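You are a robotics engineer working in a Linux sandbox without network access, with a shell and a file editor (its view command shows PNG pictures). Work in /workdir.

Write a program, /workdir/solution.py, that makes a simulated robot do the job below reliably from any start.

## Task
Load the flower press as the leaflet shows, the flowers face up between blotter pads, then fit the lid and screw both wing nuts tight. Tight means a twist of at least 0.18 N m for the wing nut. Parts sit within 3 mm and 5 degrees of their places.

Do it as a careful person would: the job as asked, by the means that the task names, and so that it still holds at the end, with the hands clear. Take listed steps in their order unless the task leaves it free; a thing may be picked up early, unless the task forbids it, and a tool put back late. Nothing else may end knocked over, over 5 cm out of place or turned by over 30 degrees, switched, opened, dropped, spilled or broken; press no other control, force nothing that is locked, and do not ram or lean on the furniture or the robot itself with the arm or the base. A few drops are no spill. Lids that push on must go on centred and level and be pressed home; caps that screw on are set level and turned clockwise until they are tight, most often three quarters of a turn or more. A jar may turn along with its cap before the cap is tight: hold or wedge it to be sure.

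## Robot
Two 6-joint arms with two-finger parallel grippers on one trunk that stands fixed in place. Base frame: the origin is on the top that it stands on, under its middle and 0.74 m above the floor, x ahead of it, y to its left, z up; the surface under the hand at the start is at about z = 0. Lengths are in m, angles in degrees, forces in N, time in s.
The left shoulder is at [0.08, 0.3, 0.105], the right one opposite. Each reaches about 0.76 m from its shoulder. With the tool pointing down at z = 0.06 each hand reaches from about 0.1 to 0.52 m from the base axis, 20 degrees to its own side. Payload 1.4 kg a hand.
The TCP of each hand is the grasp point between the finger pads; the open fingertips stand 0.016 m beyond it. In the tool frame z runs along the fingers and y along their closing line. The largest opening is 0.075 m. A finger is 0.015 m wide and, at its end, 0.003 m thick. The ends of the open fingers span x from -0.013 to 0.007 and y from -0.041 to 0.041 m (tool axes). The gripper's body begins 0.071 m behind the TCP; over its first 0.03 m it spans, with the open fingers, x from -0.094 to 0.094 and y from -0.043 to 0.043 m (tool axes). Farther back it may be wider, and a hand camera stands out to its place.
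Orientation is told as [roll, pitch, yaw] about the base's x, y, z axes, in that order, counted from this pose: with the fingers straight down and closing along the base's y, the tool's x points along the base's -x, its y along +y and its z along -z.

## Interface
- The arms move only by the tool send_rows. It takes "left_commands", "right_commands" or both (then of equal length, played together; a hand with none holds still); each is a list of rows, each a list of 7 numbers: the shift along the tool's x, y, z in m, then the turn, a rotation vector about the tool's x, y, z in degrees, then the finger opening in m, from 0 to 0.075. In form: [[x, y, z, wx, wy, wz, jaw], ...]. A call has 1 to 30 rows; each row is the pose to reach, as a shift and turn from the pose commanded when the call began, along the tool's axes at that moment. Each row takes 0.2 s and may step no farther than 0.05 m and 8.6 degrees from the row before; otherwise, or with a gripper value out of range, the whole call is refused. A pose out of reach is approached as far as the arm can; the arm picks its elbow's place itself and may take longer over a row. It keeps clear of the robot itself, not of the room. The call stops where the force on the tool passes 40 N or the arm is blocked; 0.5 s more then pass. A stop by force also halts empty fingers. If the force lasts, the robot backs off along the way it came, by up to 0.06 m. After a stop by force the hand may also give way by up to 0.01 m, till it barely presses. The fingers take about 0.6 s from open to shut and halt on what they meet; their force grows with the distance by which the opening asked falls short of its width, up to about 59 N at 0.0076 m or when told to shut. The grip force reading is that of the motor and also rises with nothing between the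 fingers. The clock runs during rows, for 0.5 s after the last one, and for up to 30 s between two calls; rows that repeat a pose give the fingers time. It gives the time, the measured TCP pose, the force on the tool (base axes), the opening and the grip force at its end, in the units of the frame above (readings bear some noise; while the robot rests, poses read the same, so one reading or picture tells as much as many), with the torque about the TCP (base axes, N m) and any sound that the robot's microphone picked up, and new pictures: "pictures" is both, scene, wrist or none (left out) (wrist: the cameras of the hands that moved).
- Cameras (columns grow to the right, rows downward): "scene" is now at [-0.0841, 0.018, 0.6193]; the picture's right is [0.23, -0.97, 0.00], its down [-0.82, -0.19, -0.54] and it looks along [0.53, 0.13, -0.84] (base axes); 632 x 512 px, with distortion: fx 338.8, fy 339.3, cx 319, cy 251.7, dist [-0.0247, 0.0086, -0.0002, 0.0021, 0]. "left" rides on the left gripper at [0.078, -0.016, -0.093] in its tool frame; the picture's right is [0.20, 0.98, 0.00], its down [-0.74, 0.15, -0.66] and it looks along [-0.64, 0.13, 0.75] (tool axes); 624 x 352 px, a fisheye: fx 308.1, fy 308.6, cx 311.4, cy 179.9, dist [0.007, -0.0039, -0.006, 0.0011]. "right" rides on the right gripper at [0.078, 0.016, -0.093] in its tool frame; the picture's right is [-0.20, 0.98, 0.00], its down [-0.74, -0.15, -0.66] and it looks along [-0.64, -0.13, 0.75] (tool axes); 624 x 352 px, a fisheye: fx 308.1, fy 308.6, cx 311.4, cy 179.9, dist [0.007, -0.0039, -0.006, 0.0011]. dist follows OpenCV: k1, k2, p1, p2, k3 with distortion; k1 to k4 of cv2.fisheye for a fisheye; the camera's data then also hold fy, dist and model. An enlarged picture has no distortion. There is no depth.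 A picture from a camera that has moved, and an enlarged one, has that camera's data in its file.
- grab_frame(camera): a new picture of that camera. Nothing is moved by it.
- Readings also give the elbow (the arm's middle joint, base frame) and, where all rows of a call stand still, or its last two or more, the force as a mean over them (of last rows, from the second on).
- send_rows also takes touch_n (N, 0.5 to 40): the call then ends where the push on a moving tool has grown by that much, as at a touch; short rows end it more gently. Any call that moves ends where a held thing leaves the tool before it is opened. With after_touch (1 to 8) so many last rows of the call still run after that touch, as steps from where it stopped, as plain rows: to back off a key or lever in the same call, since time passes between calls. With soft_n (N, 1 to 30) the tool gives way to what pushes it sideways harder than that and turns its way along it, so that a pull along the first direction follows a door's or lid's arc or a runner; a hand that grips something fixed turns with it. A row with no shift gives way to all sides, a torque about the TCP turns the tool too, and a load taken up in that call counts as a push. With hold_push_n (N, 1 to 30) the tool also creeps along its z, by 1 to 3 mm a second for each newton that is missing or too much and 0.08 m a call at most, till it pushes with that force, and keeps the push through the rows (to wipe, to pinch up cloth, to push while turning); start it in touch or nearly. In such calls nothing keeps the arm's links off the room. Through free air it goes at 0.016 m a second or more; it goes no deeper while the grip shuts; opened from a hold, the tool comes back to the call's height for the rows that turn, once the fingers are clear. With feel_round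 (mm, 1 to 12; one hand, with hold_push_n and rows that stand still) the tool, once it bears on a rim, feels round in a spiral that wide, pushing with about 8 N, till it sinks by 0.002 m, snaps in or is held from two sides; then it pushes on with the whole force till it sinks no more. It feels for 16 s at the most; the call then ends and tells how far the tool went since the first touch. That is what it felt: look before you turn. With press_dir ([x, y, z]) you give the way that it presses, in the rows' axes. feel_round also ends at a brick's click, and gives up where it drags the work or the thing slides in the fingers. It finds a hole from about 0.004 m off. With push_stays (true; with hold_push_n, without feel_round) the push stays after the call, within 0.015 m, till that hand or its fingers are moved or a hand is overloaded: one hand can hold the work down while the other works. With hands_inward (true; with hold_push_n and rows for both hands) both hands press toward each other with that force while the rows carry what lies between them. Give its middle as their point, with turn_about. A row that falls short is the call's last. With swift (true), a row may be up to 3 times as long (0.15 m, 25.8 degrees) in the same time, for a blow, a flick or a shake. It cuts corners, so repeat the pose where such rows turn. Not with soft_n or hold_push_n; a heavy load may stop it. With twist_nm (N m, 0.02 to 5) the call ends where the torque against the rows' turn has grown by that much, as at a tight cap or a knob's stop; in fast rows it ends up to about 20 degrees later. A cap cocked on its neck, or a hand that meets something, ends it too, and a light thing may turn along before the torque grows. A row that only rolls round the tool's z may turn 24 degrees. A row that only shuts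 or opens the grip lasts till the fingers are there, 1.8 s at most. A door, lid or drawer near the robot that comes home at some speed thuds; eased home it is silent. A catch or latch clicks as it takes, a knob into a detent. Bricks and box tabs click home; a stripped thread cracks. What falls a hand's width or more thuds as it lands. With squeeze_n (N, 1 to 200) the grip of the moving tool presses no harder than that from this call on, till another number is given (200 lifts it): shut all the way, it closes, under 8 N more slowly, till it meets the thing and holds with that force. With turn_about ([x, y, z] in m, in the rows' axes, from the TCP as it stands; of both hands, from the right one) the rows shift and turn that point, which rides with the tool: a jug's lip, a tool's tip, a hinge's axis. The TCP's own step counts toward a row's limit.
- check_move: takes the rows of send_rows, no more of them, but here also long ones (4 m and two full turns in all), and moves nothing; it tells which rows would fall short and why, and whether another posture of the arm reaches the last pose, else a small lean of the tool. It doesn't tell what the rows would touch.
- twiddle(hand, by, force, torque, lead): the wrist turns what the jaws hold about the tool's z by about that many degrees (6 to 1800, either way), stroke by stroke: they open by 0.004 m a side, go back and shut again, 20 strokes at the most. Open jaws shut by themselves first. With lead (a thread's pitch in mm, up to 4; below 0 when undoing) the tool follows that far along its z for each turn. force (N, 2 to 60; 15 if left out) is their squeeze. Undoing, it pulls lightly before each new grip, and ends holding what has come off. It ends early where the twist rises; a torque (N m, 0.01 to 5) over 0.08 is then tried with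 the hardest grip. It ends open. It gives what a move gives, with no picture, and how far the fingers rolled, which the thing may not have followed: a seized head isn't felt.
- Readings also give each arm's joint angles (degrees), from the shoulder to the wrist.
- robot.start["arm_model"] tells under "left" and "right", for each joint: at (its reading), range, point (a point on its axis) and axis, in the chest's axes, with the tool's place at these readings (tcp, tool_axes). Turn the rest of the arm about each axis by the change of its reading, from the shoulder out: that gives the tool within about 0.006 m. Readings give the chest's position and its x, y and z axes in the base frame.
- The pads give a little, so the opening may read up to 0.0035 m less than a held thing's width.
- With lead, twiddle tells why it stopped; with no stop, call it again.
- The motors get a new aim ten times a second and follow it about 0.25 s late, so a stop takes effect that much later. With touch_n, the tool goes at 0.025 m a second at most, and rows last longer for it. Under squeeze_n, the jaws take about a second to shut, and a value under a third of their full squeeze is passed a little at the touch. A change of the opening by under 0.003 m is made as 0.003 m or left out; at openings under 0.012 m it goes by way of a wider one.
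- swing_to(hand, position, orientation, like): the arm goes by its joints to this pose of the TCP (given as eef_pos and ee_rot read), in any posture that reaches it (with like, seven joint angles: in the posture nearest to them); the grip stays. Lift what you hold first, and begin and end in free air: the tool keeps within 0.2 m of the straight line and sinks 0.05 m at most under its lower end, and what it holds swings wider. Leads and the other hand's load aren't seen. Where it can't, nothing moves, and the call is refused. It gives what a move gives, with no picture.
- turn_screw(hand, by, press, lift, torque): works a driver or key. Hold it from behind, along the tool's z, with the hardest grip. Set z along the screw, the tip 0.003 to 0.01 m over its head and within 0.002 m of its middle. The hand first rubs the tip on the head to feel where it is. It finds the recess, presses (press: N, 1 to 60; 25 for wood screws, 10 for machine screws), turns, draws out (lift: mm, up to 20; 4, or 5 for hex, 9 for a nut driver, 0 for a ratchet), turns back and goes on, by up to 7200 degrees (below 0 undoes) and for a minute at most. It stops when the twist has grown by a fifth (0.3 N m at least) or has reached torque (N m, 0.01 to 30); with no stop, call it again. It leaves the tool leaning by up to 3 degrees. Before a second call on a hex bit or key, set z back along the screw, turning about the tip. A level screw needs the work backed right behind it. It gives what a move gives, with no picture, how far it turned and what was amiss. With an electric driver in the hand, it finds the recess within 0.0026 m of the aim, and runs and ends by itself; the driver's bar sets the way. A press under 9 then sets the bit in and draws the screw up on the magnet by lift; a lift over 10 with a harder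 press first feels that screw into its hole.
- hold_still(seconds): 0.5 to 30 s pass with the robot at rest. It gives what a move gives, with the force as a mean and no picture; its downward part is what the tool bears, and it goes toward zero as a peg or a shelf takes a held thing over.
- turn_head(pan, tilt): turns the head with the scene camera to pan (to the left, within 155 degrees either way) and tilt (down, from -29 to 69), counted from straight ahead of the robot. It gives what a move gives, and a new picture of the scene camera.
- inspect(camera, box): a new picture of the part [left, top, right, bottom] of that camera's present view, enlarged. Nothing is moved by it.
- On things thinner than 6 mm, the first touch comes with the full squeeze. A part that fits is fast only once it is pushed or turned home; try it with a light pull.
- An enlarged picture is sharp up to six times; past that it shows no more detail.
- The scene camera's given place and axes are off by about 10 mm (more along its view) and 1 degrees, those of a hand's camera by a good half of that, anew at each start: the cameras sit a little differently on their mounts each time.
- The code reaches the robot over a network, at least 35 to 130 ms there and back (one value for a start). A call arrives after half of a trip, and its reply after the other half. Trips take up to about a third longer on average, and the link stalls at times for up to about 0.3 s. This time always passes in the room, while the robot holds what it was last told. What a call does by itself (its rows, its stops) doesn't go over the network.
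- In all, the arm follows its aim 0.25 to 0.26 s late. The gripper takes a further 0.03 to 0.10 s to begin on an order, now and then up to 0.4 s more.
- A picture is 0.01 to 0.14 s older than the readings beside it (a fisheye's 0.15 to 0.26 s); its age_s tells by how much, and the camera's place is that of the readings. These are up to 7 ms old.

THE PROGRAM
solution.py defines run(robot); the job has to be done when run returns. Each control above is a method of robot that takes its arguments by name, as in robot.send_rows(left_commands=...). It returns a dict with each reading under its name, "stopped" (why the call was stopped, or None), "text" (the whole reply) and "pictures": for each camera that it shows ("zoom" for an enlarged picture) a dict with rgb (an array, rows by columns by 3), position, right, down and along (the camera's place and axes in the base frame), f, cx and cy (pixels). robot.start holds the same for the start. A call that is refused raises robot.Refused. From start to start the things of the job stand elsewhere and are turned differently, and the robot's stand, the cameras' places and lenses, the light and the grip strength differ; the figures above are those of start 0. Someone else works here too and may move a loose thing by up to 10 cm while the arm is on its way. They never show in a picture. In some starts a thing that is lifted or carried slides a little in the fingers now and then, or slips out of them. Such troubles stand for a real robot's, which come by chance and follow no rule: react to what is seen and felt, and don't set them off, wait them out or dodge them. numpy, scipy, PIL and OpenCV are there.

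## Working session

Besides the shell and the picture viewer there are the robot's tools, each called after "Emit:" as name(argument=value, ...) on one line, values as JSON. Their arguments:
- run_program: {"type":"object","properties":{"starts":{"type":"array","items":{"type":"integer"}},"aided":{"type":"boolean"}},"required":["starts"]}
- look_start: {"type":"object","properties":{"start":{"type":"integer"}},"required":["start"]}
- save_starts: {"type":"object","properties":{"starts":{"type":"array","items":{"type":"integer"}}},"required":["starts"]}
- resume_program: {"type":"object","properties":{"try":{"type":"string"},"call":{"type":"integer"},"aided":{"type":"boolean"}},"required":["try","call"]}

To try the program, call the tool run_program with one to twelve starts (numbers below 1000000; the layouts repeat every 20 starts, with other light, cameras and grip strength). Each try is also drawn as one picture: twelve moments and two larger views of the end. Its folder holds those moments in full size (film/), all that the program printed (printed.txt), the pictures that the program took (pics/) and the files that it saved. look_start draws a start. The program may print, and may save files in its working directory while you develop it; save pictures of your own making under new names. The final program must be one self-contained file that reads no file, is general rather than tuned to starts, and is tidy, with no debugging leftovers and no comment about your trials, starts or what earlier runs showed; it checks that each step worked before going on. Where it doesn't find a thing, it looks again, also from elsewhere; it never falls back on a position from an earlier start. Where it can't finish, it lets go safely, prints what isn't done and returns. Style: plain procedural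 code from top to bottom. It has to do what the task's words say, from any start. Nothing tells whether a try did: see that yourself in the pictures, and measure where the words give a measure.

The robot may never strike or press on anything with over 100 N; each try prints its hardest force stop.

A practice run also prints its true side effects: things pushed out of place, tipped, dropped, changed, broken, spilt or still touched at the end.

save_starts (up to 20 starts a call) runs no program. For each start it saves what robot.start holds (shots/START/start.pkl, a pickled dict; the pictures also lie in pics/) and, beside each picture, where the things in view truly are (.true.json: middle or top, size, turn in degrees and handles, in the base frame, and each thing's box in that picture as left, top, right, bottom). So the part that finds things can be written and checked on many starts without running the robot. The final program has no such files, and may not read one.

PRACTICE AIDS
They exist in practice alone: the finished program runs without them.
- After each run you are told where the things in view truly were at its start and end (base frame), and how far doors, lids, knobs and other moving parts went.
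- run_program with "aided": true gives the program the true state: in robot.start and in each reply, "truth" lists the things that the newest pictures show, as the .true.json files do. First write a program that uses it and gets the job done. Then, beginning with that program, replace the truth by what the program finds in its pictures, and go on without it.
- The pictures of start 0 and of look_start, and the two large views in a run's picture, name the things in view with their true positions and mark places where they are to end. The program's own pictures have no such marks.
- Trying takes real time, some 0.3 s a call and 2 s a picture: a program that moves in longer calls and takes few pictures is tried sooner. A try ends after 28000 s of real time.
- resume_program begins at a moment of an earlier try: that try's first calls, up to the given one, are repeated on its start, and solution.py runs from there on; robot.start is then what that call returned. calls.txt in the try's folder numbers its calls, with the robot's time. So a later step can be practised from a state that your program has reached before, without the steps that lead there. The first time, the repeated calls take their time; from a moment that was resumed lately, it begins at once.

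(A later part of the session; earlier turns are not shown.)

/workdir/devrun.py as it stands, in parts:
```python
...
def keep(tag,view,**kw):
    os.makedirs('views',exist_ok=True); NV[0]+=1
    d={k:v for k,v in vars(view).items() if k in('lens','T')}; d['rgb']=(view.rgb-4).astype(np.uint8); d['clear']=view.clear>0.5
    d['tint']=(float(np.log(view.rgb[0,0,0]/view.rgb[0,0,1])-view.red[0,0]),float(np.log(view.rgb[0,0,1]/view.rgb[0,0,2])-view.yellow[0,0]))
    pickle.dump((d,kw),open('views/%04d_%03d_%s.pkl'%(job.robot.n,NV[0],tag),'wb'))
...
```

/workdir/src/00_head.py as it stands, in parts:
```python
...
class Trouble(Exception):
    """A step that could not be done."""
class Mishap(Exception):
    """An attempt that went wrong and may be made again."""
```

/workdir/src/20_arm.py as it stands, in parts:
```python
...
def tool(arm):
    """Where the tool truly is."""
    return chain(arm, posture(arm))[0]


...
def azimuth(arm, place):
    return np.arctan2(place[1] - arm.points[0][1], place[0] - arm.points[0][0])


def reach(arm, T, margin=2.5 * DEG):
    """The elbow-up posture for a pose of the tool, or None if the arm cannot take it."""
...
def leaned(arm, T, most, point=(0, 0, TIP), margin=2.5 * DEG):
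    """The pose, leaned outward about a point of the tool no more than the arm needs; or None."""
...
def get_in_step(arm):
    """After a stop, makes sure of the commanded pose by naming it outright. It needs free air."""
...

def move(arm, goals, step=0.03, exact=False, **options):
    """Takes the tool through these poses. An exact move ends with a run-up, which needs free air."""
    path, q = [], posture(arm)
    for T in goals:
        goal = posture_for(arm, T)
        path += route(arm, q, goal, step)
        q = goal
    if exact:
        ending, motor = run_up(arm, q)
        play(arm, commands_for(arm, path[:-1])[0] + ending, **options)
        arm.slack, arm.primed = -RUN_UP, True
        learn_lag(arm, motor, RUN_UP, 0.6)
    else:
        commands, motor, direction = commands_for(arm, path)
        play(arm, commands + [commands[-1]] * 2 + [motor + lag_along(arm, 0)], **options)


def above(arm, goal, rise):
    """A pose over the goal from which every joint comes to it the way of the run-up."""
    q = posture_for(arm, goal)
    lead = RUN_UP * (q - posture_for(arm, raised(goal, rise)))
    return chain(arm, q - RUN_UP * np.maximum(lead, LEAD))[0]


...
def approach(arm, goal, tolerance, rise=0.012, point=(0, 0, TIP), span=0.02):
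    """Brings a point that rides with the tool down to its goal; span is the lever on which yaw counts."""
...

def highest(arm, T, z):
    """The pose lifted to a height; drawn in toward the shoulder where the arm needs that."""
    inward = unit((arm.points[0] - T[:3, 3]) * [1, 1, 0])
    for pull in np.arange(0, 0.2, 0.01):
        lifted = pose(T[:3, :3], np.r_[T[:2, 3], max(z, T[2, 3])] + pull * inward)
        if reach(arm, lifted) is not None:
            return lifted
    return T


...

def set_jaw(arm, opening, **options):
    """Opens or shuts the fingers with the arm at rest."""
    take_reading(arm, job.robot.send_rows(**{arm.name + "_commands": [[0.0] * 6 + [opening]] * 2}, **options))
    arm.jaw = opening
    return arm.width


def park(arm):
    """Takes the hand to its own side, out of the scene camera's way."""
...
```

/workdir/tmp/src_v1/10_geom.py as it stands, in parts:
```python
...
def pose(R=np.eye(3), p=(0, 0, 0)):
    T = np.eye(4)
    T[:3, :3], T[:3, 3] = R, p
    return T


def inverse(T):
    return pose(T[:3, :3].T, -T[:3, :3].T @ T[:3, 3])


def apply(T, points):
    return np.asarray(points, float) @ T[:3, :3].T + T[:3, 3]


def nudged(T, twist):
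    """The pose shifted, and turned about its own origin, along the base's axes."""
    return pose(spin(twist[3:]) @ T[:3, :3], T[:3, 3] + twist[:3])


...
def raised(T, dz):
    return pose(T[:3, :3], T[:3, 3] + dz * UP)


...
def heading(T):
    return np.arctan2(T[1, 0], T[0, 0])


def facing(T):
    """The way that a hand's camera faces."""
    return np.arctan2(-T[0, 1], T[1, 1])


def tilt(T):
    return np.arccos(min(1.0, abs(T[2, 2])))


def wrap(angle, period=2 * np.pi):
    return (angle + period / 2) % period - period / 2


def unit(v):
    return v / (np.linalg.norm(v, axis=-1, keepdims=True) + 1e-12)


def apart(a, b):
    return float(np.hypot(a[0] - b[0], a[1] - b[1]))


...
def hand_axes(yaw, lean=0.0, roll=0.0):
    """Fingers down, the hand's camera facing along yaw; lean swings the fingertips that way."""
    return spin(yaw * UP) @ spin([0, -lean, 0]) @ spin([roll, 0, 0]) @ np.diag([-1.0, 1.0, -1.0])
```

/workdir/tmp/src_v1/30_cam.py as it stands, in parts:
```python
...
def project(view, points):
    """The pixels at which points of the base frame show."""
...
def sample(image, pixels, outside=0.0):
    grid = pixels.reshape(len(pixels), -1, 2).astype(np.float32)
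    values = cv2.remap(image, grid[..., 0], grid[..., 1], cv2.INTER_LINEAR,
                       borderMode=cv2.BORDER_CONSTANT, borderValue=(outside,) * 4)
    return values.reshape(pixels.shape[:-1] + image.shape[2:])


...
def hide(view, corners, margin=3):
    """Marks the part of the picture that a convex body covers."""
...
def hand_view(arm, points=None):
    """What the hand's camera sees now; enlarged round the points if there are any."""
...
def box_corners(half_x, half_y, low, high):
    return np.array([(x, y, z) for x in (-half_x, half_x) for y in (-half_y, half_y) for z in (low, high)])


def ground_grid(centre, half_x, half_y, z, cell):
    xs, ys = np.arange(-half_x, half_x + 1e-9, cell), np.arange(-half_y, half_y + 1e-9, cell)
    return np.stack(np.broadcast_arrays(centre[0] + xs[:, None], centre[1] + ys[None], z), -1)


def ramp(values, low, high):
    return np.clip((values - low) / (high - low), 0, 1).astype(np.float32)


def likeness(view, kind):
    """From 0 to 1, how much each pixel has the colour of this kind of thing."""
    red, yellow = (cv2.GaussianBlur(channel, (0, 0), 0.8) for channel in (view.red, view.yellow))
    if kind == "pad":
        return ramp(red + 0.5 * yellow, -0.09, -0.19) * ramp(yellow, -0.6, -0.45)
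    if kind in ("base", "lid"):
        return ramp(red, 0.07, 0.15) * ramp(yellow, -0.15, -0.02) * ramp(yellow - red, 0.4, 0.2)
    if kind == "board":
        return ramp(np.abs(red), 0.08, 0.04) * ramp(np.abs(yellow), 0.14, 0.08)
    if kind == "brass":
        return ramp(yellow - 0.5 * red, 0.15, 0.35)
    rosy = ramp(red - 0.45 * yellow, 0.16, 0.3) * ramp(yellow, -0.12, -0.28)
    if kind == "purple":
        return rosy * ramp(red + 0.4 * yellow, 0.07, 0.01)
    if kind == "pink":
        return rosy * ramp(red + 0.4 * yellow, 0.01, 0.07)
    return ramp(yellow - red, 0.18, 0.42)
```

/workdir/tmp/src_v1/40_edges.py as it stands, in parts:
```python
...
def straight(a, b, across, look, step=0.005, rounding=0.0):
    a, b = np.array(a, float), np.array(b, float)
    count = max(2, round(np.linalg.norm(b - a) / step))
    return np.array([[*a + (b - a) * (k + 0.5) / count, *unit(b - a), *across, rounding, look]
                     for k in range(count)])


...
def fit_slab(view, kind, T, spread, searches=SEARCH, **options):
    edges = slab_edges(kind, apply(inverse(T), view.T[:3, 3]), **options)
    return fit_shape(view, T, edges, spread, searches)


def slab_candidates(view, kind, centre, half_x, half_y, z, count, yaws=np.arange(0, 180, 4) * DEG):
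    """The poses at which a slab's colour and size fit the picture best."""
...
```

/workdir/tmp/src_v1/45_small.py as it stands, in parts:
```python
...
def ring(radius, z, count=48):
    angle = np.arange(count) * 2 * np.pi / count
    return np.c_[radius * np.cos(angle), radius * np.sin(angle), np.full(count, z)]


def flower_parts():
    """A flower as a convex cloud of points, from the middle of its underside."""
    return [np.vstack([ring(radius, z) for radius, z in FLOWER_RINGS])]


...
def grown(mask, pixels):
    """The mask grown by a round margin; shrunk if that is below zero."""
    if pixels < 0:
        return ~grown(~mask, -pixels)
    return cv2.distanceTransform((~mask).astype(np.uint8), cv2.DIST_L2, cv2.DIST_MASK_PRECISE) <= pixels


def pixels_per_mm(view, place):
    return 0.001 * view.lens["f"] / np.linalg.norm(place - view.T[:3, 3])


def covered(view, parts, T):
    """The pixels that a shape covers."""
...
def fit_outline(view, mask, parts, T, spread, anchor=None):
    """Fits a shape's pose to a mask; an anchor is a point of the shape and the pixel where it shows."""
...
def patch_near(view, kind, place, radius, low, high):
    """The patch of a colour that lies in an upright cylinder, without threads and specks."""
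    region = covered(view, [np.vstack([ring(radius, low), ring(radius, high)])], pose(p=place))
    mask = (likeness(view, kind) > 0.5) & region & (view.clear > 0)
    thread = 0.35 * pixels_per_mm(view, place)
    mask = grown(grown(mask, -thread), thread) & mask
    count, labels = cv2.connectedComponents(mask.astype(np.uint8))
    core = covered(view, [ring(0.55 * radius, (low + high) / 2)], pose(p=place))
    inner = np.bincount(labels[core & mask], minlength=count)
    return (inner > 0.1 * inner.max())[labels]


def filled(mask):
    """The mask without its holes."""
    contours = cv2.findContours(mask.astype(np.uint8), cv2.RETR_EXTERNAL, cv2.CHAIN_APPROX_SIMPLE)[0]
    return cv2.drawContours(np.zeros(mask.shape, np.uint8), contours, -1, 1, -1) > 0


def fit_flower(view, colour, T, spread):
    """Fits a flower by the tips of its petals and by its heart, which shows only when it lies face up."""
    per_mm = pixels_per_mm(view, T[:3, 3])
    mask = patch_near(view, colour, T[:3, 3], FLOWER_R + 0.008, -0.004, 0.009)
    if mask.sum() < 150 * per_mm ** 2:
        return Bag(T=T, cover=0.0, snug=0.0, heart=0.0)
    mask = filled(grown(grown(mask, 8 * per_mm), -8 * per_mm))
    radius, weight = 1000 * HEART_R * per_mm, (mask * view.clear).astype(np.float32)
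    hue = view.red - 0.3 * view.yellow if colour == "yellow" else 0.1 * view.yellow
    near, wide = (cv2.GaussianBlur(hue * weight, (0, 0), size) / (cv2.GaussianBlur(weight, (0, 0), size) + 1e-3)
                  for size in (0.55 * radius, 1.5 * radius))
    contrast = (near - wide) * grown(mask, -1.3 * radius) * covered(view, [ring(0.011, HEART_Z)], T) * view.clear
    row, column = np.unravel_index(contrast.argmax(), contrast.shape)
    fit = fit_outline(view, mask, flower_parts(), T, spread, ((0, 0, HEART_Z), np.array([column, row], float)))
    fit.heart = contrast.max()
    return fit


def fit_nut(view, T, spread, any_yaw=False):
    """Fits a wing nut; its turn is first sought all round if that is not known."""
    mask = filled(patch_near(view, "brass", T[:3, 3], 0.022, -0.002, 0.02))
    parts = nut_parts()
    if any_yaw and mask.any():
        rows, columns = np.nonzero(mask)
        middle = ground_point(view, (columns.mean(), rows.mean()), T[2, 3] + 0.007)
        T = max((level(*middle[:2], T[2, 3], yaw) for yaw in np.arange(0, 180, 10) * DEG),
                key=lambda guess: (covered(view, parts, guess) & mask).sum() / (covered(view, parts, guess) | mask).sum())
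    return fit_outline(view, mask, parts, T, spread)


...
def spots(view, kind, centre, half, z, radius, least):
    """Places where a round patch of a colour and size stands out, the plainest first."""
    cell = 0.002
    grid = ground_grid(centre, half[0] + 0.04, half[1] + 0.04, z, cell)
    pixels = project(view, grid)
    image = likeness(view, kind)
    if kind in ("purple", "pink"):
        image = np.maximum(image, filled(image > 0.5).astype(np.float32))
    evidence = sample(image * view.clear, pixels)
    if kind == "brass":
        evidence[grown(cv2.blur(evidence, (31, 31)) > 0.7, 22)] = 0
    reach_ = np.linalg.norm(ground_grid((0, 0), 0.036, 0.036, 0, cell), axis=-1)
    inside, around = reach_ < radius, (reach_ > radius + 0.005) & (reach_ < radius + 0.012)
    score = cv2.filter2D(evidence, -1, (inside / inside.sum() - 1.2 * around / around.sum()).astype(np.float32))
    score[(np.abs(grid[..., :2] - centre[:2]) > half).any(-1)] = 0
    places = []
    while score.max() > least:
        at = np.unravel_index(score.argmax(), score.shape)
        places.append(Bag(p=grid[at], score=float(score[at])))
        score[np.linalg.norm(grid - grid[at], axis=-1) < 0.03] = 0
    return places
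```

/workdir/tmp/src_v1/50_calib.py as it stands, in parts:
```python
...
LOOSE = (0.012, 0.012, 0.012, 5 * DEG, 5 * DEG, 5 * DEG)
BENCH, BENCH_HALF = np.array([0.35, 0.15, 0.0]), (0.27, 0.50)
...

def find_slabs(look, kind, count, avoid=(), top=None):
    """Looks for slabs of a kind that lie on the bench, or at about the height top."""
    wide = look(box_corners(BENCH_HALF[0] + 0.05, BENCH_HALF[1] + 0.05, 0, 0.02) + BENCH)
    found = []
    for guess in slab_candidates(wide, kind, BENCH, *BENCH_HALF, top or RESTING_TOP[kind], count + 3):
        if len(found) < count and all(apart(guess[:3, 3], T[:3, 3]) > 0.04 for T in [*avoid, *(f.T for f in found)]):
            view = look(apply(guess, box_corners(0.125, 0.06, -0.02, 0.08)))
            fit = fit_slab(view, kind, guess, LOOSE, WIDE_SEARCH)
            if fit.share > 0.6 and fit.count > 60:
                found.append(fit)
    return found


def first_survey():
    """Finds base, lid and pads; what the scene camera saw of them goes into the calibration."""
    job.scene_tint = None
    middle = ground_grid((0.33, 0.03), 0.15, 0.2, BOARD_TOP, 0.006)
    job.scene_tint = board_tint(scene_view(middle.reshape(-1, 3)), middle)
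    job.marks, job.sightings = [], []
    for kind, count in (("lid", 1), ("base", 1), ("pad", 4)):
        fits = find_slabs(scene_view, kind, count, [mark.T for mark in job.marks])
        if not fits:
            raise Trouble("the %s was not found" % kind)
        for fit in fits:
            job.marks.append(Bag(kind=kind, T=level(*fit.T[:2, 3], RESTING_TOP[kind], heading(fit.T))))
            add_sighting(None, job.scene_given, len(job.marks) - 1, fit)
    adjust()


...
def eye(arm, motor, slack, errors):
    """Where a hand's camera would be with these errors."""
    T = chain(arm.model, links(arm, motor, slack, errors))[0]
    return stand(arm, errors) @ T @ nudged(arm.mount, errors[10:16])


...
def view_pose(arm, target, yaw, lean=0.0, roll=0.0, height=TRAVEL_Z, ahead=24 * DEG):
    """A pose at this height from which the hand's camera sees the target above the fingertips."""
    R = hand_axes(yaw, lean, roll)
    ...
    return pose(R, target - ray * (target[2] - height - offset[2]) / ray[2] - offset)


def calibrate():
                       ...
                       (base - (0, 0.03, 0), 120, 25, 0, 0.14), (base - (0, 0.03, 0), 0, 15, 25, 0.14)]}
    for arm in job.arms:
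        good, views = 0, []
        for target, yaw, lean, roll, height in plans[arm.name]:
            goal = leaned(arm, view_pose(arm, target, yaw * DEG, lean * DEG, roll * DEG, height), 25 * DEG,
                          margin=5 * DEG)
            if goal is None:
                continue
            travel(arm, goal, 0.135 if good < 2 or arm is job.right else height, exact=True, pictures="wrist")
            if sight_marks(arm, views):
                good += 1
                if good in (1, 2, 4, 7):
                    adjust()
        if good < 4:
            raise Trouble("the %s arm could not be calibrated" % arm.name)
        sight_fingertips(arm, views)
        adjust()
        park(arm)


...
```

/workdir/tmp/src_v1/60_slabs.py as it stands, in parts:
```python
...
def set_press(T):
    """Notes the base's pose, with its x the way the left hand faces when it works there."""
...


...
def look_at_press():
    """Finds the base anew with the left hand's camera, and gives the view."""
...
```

```bash
cd /workdir && python3 - <<'E'
p='src/20_arm.py'; s=open(p).read()
a=s.index('def highest('); b=s.index('def set_jaw(')
s=s[:a]+'''def way_up(arm, T, z):
    """Poses that lift the tool to a height; straight up for as long as the arm can."""
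    radial = (T[:3, 3] - arm.points[0]) * [1, 1, 0]
    easier, pull, way = unit(radial) * np.sign(0.25 - np.linalg.norm(radial)), 0.0, []
    for dz in np.linspace(0, z - T[2, 3], max(0, int((z - T[2, 3]) / 0.028 + 0.85)) + 1)[1:]:
        for more in np.arange(0, 0.12, 0.008):
            lifted = pose(T[:3, :3], T[:3, 3] + dz * UP + (pull + more) * easier)
            if reach(arm, lifted) is not None:
                way, pull = way + [lifted], pull + more
                break
    return way


def travel(arm, goal, height=TRAVEL_Z, **options):
    """Goes up, across and down to the goal."""
    move(arm, way_up(arm, tool(arm), height) + way_up(arm, goal, height)[::-1] + [goal], **options)


'''+s[b:]
s=s.replace("def move(arm, goals, step=0.03,","def move(arm, goals, step=0.035,")
open(p,'w').write(s)

p='src/30_cam.py'; s=open(p).read()
s=s.replace('''    if kind == "brass":
''','''    if kind == "green":
        return ramp(red, -0.25, -0.4) * ramp(yellow, -0.2, -0.05)
    if kind == "brass":
''')
open(p,'w').write(s)

p='src/45_small.py'; s=open(p).read()
a=s.index('def fit_flower('); b=s.index('def fit_nut(')
s=s[:a]+'''def fit_flower(view, colour, T, spread, squash=np.eye(3)):
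    """Fits a flower by the tips of its petals and by its heart, or by its green back if it lies face down."""
    per_mm = pixels_per_mm(view, T[:3, 3])
    mask = patch_near(view, colour, T[:3, 3], FLOWER_R + 0.008, -0.004, 0.009)
    if mask.sum() < 150 * per_mm ** 2:
        return Bag(T=T, cover=0.0, snug=0.0, face=None)
    mask = filled(grown(grown(mask, 8 * per_mm), -8 * per_mm))
    petals, back = flower_parts()[0] @ squash, mask & (likeness(view, "green") > 0.5)
    if back.sum() > 120 * per_mm ** 2:
        face, petals = "down", petals * (1, 1, -1) + FLOWER_H * UP
        anchor = FLOWER_H * UP, np.argwhere(back).mean(0)[::-1]
    else:
        radius, weight = 1000 * HEART_R * per_mm, (mask * view.clear).astype(np.float32)
        hue = view.red - 0.3 * view.yellow if colour == "yellow" else 0.1 * view.yellow
        near, wide = (cv2.GaussianBlur(hue * weight, (0, 0), size) / (cv2.GaussianBlur(weight, (0, 0), size) + 1e-3)
                      for size in (0.55 * radius, 1.5 * radius))
        contrast = (near - wide) * grown(mask, -1.3 * radius) * covered(view, [ring(0.011, HEART_Z)], T) * view.clear
        face = "up" if contrast.max() > 0.035 else None
        anchor = HEART_Z * UP, np.array(np.unravel_index(contrast.argmax(), contrast.shape)[::-1], float)
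    fit = fit_outline(view, mask, [petals], T, spread, face and anchor)
    fit.face = face
    return fit


'''+s[b:]
s=s.replace('''    if kind in ("purple", "pink"):
        image''','''    if kind in LAYERS:
        image''')
s=s.replace('''    if mask.sum() < 150''','''    if mask.sum() < 150''')
s=s.replace('''    mask = (likeness(view, kind) > 0.5) & region & (view.clear > 0)
''','''    mask = (likeness(view, kind) > 0.5) & region & (view.clear > 0)
    if kind in LAYERS:
        mask |= (likeness(view, "green") > 0.5) & region & (view.clear > 0)
''')
open(p,'w').write(s)

p='src/50_calib.py'; s=open(p).read()
a=s.index('def find_slabs('); b=s.index('def first_survey(')
s=s[:a]+'''def find_slabs(look, kind, count, avoid=(), top=None, least=0.6):
    """Looks for slabs of a kind that lie on the bench, or at about the height top."""
    wide = look(box_corners(BENCH_HALF[0] + 0.05, BENCH_HALF[1] + 0.05, 0, 0.02) + BENCH)
    found = []

    def new(T):
        return not any(np.all(np.abs(apply(inverse(other), T[:3, 3])[:2]) < (0.08, 0.02))
                       for other in [*avoid, *(fit.T for fit in found)])

    for guess in slab_candidates(wide, kind, BENCH, *BENCH_HALF, top or RESTING_TOP[kind], count + 5):
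        if len(found) < count and new(guess) and guess[0, 3] < job.back[0]:
            view = look(apply(guess, box_corners(0.125, 0.06, -0.02, 0.08)))
            fit = fit_slab(view, kind, guess, LOOSE, WIDE_SEARCH)
            if fit.share > least and fit.count > 60 and new(fit.T):
                found.append(fit)
    return found


'''+s[b:]
s=s.replace('''    job.marks, job.sightings = [], []
''','''    job.marks, job.sightings, job.back = [], [], (0.55, 0.0)
''')
s=s.replace('''            travel(arm, goal, 0.135 if good < 2 or arm is job.right else height, exact=True, pictures="wrist")
''','''            try:
                travel(arm, goal, 0.135 if good < 2 or arm is job.right else height, exact=True, pictures="wrist")
            except Mishap:
                back_off(arm)
                continue
''')
open(p,'w').write(s)
E
cat > src/55_bench.py <<'E'
# ---------------------------------------------------------------- what lies on the bench

def lookouts():
    """Ways to look at the bench, each more thorough than the last; they take points and give a view."""
    yield scene_view
    for arm in job.arms:
        park(arm)
    yield scene_view
    for arm, places in ((job.left, ((0.4, 0.1), (0.18, 0.05), (0.45, 0.35), (0.25, 0.45))),
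                        (job.right, ((0.42, -0.1), (0.25, -0.1), (0.35, -0.3)))):
        for place in places:
            goal = leaned(arm, view_pose(arm, np.r_[place, 0], azimuth(arm, place), 10 * DEG, height=0.15), 30 * DEG)
            if goal is not None:
                travel(arm, goal, exact=True, jaw=OPEN)
                yield lambda points: hand_view(arm, points)
        park(arm)


def survey(look):
    """Brings the lists of loose flowers and nuts up to date wherever the bench can be seen."""
    centre, half = np.array([0.33, 0.06, 0.0]), (0.28, 0.42)
    view = look(box_corners(*half, 0, 0.02) + centre)
    hide(view, apply(job.press, box_corners(0.1, 0.028, 0, job.stack + FLOWER_H * bool(job.layer))))
    for side in job.nuts_on:
        hide(view, apply(job.press, box_corners(0.02, 0.02, job.stack, job.stack + 0.03) + (side * BOLT_X, 0, 0)))
    seen = []
    for kind, count in job.wanted.items():
        found = (spots(view, "brass", centre, half, 0.015, 0.009, 0.25) if kind == "nut"
                 else spots(view, kind, centre, half, 0.013, 0.017, 0.35))
        found = [spot for spot in found if spot.p[0] < job.back[0] + 0.04 and failures_at(spot.p) < 6
                 and all(apart(spot.p, thing.p) > 0.026 for thing in seen if kind == "nut")]
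        seen += [Bag(kind=kind, **vars(spot)) for spot in found[:count - (0 if kind != job.colour else len(job.layer))]]
    hidden = [thing for thing in job.things if all(apart(thing.p, other.p) > 0.03 for other in seen)
              and sample(view.clear, project(view, ring(0.025, 0, 8) + thing.p)[:, None]).min() < 0.5]
    job.things = seen + hidden
    keep("survey", view, things=job.things)


def failures_at(place, arm=None):
    return sum(apart(place, other) < 0.02 and arm in (None, name) for other, name in job.failures)


def find_thing(kind):
    """The loose flower of this colour, or the nut, that is easiest to take."""
    def doubt(thing):
        return failures_at(thing.p) + 10 * max(0, (0.35 if kind == "nut" else 0.62) - thing.score)

    best = None
    for patience, look in enumerate(lookouts()):
        survey(look)
        best = min((thing for thing in job.things if thing.kind == kind), default=None,
                   key=lambda thing: apart(thing.p, job.left.points[0]) + 0.2 * doubt(thing))
        if best is not None and doubt(best) <= 3 * patience:
            return best
    if best is None:
        raise Trouble("no %s was found" % (kind if kind == "nut" else kind + " flower"))
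    return best


def map_board():
    """Notes the places that lie well within the spread of the kit, and so on its board."""
    places = [thing.p[:2] for thing in job.things if thing.score > 0.6] + [mark.T[:2, 3] for mark in job.marks]
    places += [T[:2, 3] for T in job.slabs["pad"]]
    hull = cv2.convexHull(np.array(places, np.float32))
    grid = ground_grid(np.mean(places, 0), 0.3, 0.3, BOARD_TOP, 0.005).reshape(-1, 3)
    job.board = grid[[cv2.pointPolygonTest(hull, (float(x), float(y)), True) > 0.022 for x, y, _ in grid]]


def slab_points(kind, z):
    length, width, _ = SLAB[kind]
    return np.array([(x, y, z) for x in np.linspace(-length, length, 19) for y in np.linspace(-width, width, 7)])


def bolt_points():
    return apply(job.press, [(x, 0, z) for x in (-BOLT_X, BOLT_X) for z in np.linspace(0, BOLT_TOP - RESTING_TOP["base"], 13)])


def obstacles(ignore=None):
    """Points all over what stands on the bench."""
    points = [bolt_points(), apply(job.press, np.vstack([slab_points("base", 0), slab_points("pad", job.stack)]))]
    points += [apply(T, slab_points(kind, 0)) for kind, poses in job.slabs.items() for T in poses]
    for thing in job.things + job.layer:
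        if thing is not ignore:
            radius, z = (0.016, 0.008) if thing.kind == "nut" else (FLOWER_R, 0.004)
            points += [ring(radius, z, 16) + thing.p, ring(radius / 2, z, 6) + thing.p]
    return np.vstack(points)


def hand_gap(T, jaw, points):
    """How near a hand comes to these points; what lies between the open fingers counts as clear."""
    x, y, z = apply(inverse(T), points[points[:, 2] > apply(T, (0, 0, TIP))[2] - 0.002]).T
    up, aside = TIP - z, np.abs(y)
    body = np.max([np.abs(x) - 0.1, aside - 0.045, z + 0.071], 0)
    roots = np.max([np.abs(x + 0.05) - 0.045, aside - jaw / 2 - 0.03, z + 0.055], 0)
    fingers = np.max([-up, x - 0.007, -0.8 * (x + 0.005 + 0.7 * up), 0.012 - aside, aside - jaw / 2 - 0.003 - 0.27 * up], 0)
    return np.min([body, roots, fingers], initial=1.0)


def leaflet_gap(arm, T, jaw):
    """How near a hand and its wrist come to the leaflet, which leans away behind the kit."""
    wrist = apply(T, WRIST)
    motor = wrist - 0.016 * UP + 0.11 * unit((wrist - arm.points[0]) * [1, 1, 0])
    corners = [(x, side * (jaw / 2 + 0.03), -0.055) for x in (-0.094, 0.0) for side in (-1, 1)] + [(0.1, 0, -0.075)]
    x, y, z = np.vstack([apply(T, corners), motor]).T
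    return np.maximum(0.82 * (job.back[0] + 0.7 * z - x), job.back[1] - y).min()


def crowding(arm, T, jaw, points):
    """A cost that grows as a hand in this pose gets close to other things."""
    near, leaflet = hand_gap(T, jaw, points), leaflet_gap(arm, T, jaw)
    return sum(slope * max(0, room - gap_) for gap_, room, slope in
               ((near, 0.008, 100), (near, 0.002, 500), (leaflet, 0.018, 150), (leaflet, 0.006, 500)))


def free_place():
    """A clear place on the board that both hands reach well."""
    room = cKDTree(obstacles()[:, :2]).query(job.board[:, :2])[0]
    far = np.max([np.linalg.norm(job.board[:, :2] - arm.points[0][:2], axis=1) for arm in job.arms], 0)
    press = np.linalg.norm(np.maximum(np.abs(apply(inverse(job.press), job.board))[:, :2] - SLAB["base"][:2], 0), axis=1)
    cost = (0.1 * far + np.maximum(0, far - 0.42) + 8 * np.maximum(0, 0.04 - room) + 2 * np.maximum(0, 0.07 - press)
            + 0.02 * np.array([failures_at(place) for place in job.board]))
    return job.board[cost.argmin()]


def hand_over(place, tip_z, yaw, lean=0.0):
    """The tool's pose with the lowest corners of its fingertips at a height, round a place."""
    R = hand_axes(yaw, lean)
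    grip = np.r_[place[:2], tip_z + 0.003 + 0.005 * np.sin(abs(lean))]
    return pose(R, grip - R @ (0, 0, TIP - 0.003))


def first_in_reach(arm, options, margin=6 * DEG):
    """The cheapest of these grips that the arm can take and lift from; or None."""
    return next((grip for grip in sorted(options, key=lambda grip: grip.cost)
                 if all(reach(arm, raised(grip.T, dz), margin) is not None for dz in (0.035, 0))), None)


def easiest_grip(arm, place, tip_z, jaw, leans, ignore=None, dislike=lambda yaw: 0.0):
    """The best pose for a hand round a place, with its cost; or None."""
    points, way, options = obstacles(ignore), azimuth(arm, place), []
    for turn in np.arange(-120, 121, 5) * DEG:
        for lean in leans:
            T = hand_over(place, tip_z, way + turn, lean)
            cost = 0.1 * abs(turn) + 2 * lean + 0.8 * (lean > 0 or arm is job.right) + dislike(way + turn)
            options.append(Bag(T=T, arm=arm, cost=cost + crowding(arm, T, jaw, points)))
    return first_in_reach(arm, options)


def carry(arm, goal):
    """Takes a small thing to a pose by the lowest way that leads clear of the press and its bolts."""
    here, points, bolts = tool(arm), obstacles(), bolt_points()
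    z = max(here[2, 3] + 0.02, goal[2, 3], 0.062)
    side = np.sign(apply(inverse(job.press), arm.points[0])[1])
    corner, gate, middle = apply(job.press, [(0.17, 0.09 * side, 0), (-0.005, 0.075 * side, 0), (-0.005, 0, 0)])
    for via in ([], [middle], [gate, middle], [corner, gate, middle], [middle, gate]):
        way = [raised(here, z - here[2, 3])] + [pose(goal[:3, :3], np.r_[p[:2], z]) for p in [*via, goal[:3, 3]]]
        poses = [nudged(a, gap(b, a) * share) for a, b in zip(way, way[1:]) for share in np.linspace(0, 1, 25)]
        if (all(hand_gap(T, arm.width, points) > 0.006 and leaflet_gap(arm, T, arm.width) > 0.006
                and min(apart(apply(T, (0, 0, TIP)), bolt) for bolt in bolts[::13]) > 0.027 for T in poses)
                and all(reach(arm, T) is not None for T in way)):
            dbg("low way", len(via))
            return move(arm, way + [goal], step=0.025, exact=True)
    travel(arm, goal, step=0.025, exact=True)


def back_off(arm):
    """Opens the fingers a little and lifts the hand clear."""
    if arm.jaw < arm.width - 0.001 or arm.jaw == 0:
        set_jaw(arm, min(OPEN, arm.width + 0.016))
    way = way_up(arm, tool(arm), TRAVEL_Z)
    try:
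        if way:
            move(arm, way, step=0.015)
    except Mishap:
        pass
    get_in_step(arm)


def attempts(count, what):
    """Counts the attempts at a step, and gives the step up after the last."""
    yield from range(count)
    raise Trouble(what)


E
cat > src/70_flowers.py <<'E'
# ---------------------------------------------------------------- flowers

LYING = (0.006, 0.006, 0.005, 20 * DEG, 20 * DEG, 1e-3)
LEVEL = (0.004, 0.004, 0.0002, 0.5 * DEG, 0.5 * DEG, 1e-3)
LAID = (0.004, 0.004, 0.0003, 10 * DEG, 10 * DEG, 1e-3)
PINCHED = (0.004, 0.004, 0.001, 8 * DEG, 8 * DEG, 1e-3)
FLOWER_MIDDLE = np.array([0, 0, FLOWER_H / 2])
FLOWER_JAW = 0.054
FLOWER_SQUEEZE = 3
LEANS = np.arange(0, 31, 5) * DEG


def hide_bolts(view, above_z):
    for x in (-BOLT_X, BOLT_X):
        hide(view, apply(job.press, box_corners(0.0035, 0.0035, above_z - RESTING_TOP["base"],
                                                BOLT_TOP - RESTING_TOP["base"]) + (x, 0, 0)))


def flower_view(arm, T):
    view = hand_view(arm, box_corners(0.04, 0.04, -0.008, 0.015) + T[:3, 3])
    hide_bolts(view, T[2, 3] + FLOWER_H)
    return view


def see_flower(arm, colour, T):
    """Fits a loose flower near this pose in a close picture from a hand."""
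    view = flower_view(arm, T)
    near = spots(view, colour, T[:3, 3], (0.022, 0.022), T[2, 3] + 0.005, 0.017, 0.3)
    fit = fit_flower(view, colour, pose(T[:3, :3], np.r_[near[0].p[:2], T[2, 3]]), LYING) if near else None
    keep("flower", view, T0=T, T=fit and fit.T, colour=colour)
    if fit:
        dbg("see", colour, "%.2f %.2f" % (fit.cover, fit.snug), fit.face, mm(gap(fit.T, T)[:3]), mm(fit.T[:3, 3]), "tilt %.0f" % (tilt(fit.T) / DEG))
    if fit is None or fit.face is None or fit.cover < 0.8 or fit.snug < 0.4:
        raise Mishap("the flower is no longer where it was")
    z = min((0, BOARD_TOP, RESTING_TOP["lid"], RESTING_TOP["pad"], job.top), key=lambda z: abs(z - fit.T[2, 3]))
    if tilt(fit.T) < 8 * DEG and abs(z - fit.T[2, 3]) < 0.0035:
        fit.T = fit_flower(view, colour, pose(p=np.r_[fit.T[:2, 3], z]), LEVEL).T
    return fit


def flower_in_hand(arm, colour, hold):
    """Looks how the held flower, which the fingers squash a little, sits in the hand now."""
    if arm.width < 0.02:
        raise Mishap("the flower slipped out")
    T, across = tool(arm) @ hold, hold[1, :3]
    view = flower_view(arm, T)
    fit = fit_flower(view, colour, T, PINCHED, np.eye(3) - np.outer(across, across) * (1 - arm.width / FLOWER_R / 2))
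    keep("heldflower", view, T0=T, T=fit.T, colour=colour, hold=hold, width=arm.width)
    dbg("in hand %.2f %.2f" % (fit.cover, fit.snug), fit.face, mm(gap(fit.T, T)))
    return inverse(tool(arm)) @ fit.T if fit.face and fit.cover > 0.75 else hold


def flower_grip(arm, flower, T):
    """The way in which a hand takes a flower; a tilted one is taken across its slope."""
    tilted, middle, now = tilt(T) > 8 * DEG, apply(T, FLOWER_MIDDLE), facing(tool(arm))
    tip_z = max(BOARD_TOP + 0.0005, middle[2] - 0.003) if tilted else T[2, 3] + 0.002
    close, failures = apart(tool(arm)[:3, 3], middle) < 0.04, failures_at(middle, arm.name)

    def dislike(yaw):
        slope = abs(T[:3, 2] @ (-np.sin(yaw), np.cos(yaw), 0)) * tilted
        return (12 * slope + 0.5 * close * abs(wrap(yaw - now)) + 0.6 * failures
                + 0.2 * min(failures, 1) * np.cos(2 * yaw + 2 * failures))

    return easiest_grip(arm, middle, tip_z, FLOWER_JAW, LEANS, flower, dislike)


def look_at_flower(arm, flower):
    """Takes the hand over a flower; gives the flower's fit and the pose in which to take it."""
    fit = Bag(T=pose(p=flower.p - FLOWER_MIDDLE))
    for looks in range(4):
        grip = flower_grip(arm, flower, fit.T)
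        if grip is None:
            raise Mishap("the flower lies out of reach")
        if looks == 3 or looks and np.linalg.norm(gap(grip.T, tool(arm))[3:]) < 12 * DEG:
            return fit, grip.T
        travel(arm, above(arm, grip.T, 0.03), TRAVEL_Z if apart(tool(arm)[:3, 3], flower.p) > 0.04 else 0,
               exact=True, jaw=FLOWER_JAW)
        fit = see_flower(arm, flower.kind, fit.T)
        flower.p = apply(fit.T, FLOWER_MIDDLE)


def pinch_flower(arm, T):
    """Shuts the fingers lightly on a flower; gives its pose in the hand."""
    width = set_jaw(arm, 0.0, squeeze_n=FLOWER_SQUEEZE)
    dbg("width", width, arm.reply[arm.name + "_grasp_force"])
    if not 0.026 < width < 0.042:
        raise Mishap("the flower was not gripped")
    hold = inverse(tool(arm)) @ T
    hold[1, 3] -= apply(hold, FLOWER_MIDDLE)[1]
    return hold


def flower_goal(hold, place, R):
    """The tool's pose, with these axes, in which the held flower hangs just over a place."""
    rim = apply(hold, np.vstack([ring(0.017, 0), ring(0.017, FLOWER_H)]))
    lowest = (np.vstack([rim, box_corners(0.005, 0.02, 0, TIP)]) @ R.T)[:, 2].min()
    return pose(R, np.r_[place[:2] - (R @ apply(hold, FLOWER_MIDDLE))[:2], place[2] + 0.0012 - lowest])


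def set_flower_down(arm, colour, hold, place, R, tolerance):
    """Carries the held flower to a place, with the hand's axes R, and lets it go there."""
    carry(arm, above(arm, flower_goal(hold, place, R), 0.018))
    hold = flower_in_hand(arm, colour, hold)
    approach(arm, flower_goal(hold, place, R), tolerance)
    set_jaw(arm, FLOWER_JAW - 0.004)
    move(arm, [raised(tool(arm), 0.02)], 0.008)


def pass_flower(arm, colour, hold):
    """Lays the held flower flat on the board where the left hand can take it straight."""
    place, now = free_place(), facing(tool(arm))
    lean = np.arcsin(tool(arm)[:3, 2] @ (np.cos(now), np.sin(now), 0))
    grip = easiest_grip(arm, place, BOARD_TOP + 0.002, FLOWER_JAW, [lean])
    if grip is None:
        raise Mishap("there is no way to put the flower down")
    dbg("pass to", place, "lean %.0f" % (lean / DEG))
    set_flower_down(arm, colour, hold, place, grip.T[:3, :3], 0.002)
    job.things.append(Bag(kind=colour, p=place + FLOWER_MIDDLE, score=1.0))


def fetch_flower(flower, place):
    """Brings a flower to its place on the pad, or first to where the left hand can take it straight.

    Tells whether the pad is to be looked at again.
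    """
    grips = [flower_grip(arm, flower, pose(p=flower.p - FLOWER_MIDDLE)) for arm in job.arms]
    arm = min(filter(None, grips), key=lambda grip: grip.cost, default=Bag(arm=job.left)).arm
    dbg("flower", flower.kind, flower.p, "%.2f" % flower.score, arm.name, [g and round(g.cost, 1) for g in grips], len(job.things))
    try:
        park(job.right if arm is job.left else job.left)
        fit, grip = look_at_flower(arm, flower)
        if fit.face == "down":
            raise Trouble("dev: face down")
        approach(arm, grip, 0.0014, 0.014)
        hold = pinch_flower(arm, fit.T)
        job.things = [thing for thing in job.things if thing is not flower]
        if arm is job.left and tilt(hold) < 6 * DEG and tilt(grip) < 3 * DEG:
            set_flower_down(arm, flower.kind, hold, place, hand_axes(heading(job.press)), 0.0007)
            return True
        pass_flower(arm, flower.kind, hold)
        return False
    except Mishap as mishap:
        dbg("MISHAP", mishap)
        job.failures.append((flower.p, arm.name))
        job.things = [thing for thing in job.things if thing is not flower]
        back_off(arm)
        return arm is job.left


def look_at_layer(colour):
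    """Looks at the top pad; gives the places that are still empty and the flowers that lie amiss."""
    view, top = look_at_press(), raised(job.press, job.stack)
    near = [spot.p for spot in spots(view, colour, top[:3, 3], (0.12, 0.12), top[2, 3] + 0.005, 0.017, 0.45)
            if np.all(np.abs(apply(inverse(top), spot.p)[:2]) < SLAB["pad"][:2])]
    bare = Bag(**vars(view))
    for p in near:
        hide(bare, flower_parts()[0] * 1.1 + p - FLOWER_MIDDLE)
    pad = fit_slab(bare, "pad", top, ON_TOP, holes=False)
    dbg("pad %.2f" % pad.share, pad.count, mm(gap(pad.T, top)))
    if pad.share > 0.6:
        top = nudged(top, gap(pad.T, top) * (0.5, 0.5, 1, 0, 0, 0.5))
    places = [apply(top, (k * SPOT_PITCH, 0, 0)) for k in (-1, 1, 0)]
    job.top, job.layer, strays = top[2, 3], [], []
    hide_bolts(view, job.top + FLOWER_H)
    for p in near:
        fit = fit_flower(view, colour, pose(p=np.r_[p[:2], job.top]), LAID)
        flower = Bag(kind=colour, p=apply(fit.T, FLOWER_MIDDLE), score=1.0)
        off = min(apart(flower.p, place) for place in places)
        dbg("  laid %.2f %.2f" % (fit.cover, fit.snug), fit.face, mm(apply(inverse(top), flower.p)[:2]), "tilt %.0f" % (tilt(fit.T) / DEG))
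        (job.layer if off < 0.0018 and tilt(fit.T) < 10 * DEG and fit.face == "up" else strays).append(flower)
    return [place for place in places if all(apart(flower.p, place) > 0.01 for flower in job.layer)], strays


def add_flowers(colour):
    """Lays three flowers of a colour on the top pad, and sets right any that lie amiss."""
    job.colour, changed = colour, True
    for _ in attempts(24, "the %s flowers could not all be laid" % colour):
        try:
            if changed:
                empty, strays = look_at_layer(colour)
            if not empty:
                return
            if strays and changed:
                job.things += strays
                changed = fetch_flower(strays[0], min(empty, key=lambda place: apart(place, strays[0].p)))
                job.things = [thing for thing in job.things if all(thing is not stray for stray in strays)]
                changed = changed or len(strays) > 1
            else:
                changed = fetch_flower(find_thing(colour), empty[0])
        except Mishap as mishap:
            dbg("MISHAP outer", mishap)
            for arm in job.arms:
                back_off(arm)


E
cat > src/90_run.py <<'E'
# ---------------------------------------------------------------- the job

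def take_stock():
    """Notes where the kit lies, once the arms are calibrated."""
    job.stack, job.top, job.top_kind = 0.0, RESTING_TOP["base"], "base"
    job.colour, job.layer, job.things, job.nuts_on, job.failures = None, [], [], [], []
    job.wanted = {**{colour: 3 for colour in LAYERS}, "nut": 2}
    base, lid = (next(mark.T for mark in job.marks if mark.kind == kind) for kind in ("base", "lid"))
    set_press(base)
    job.slabs = {"lid": [lid], "pad": [fit.T for fit in find_slabs(scene_view, "pad", 4, [base, lid])]}
    places = np.array([T[:2, 3] for T in [base, lid, *job.slabs["pad"]]])
    job.back = places[:, 0].max() + 0.047, places[:, 1].min() - 0.25
    survey(scene_view)
    map_board()
E
```

```text
(no output)
```

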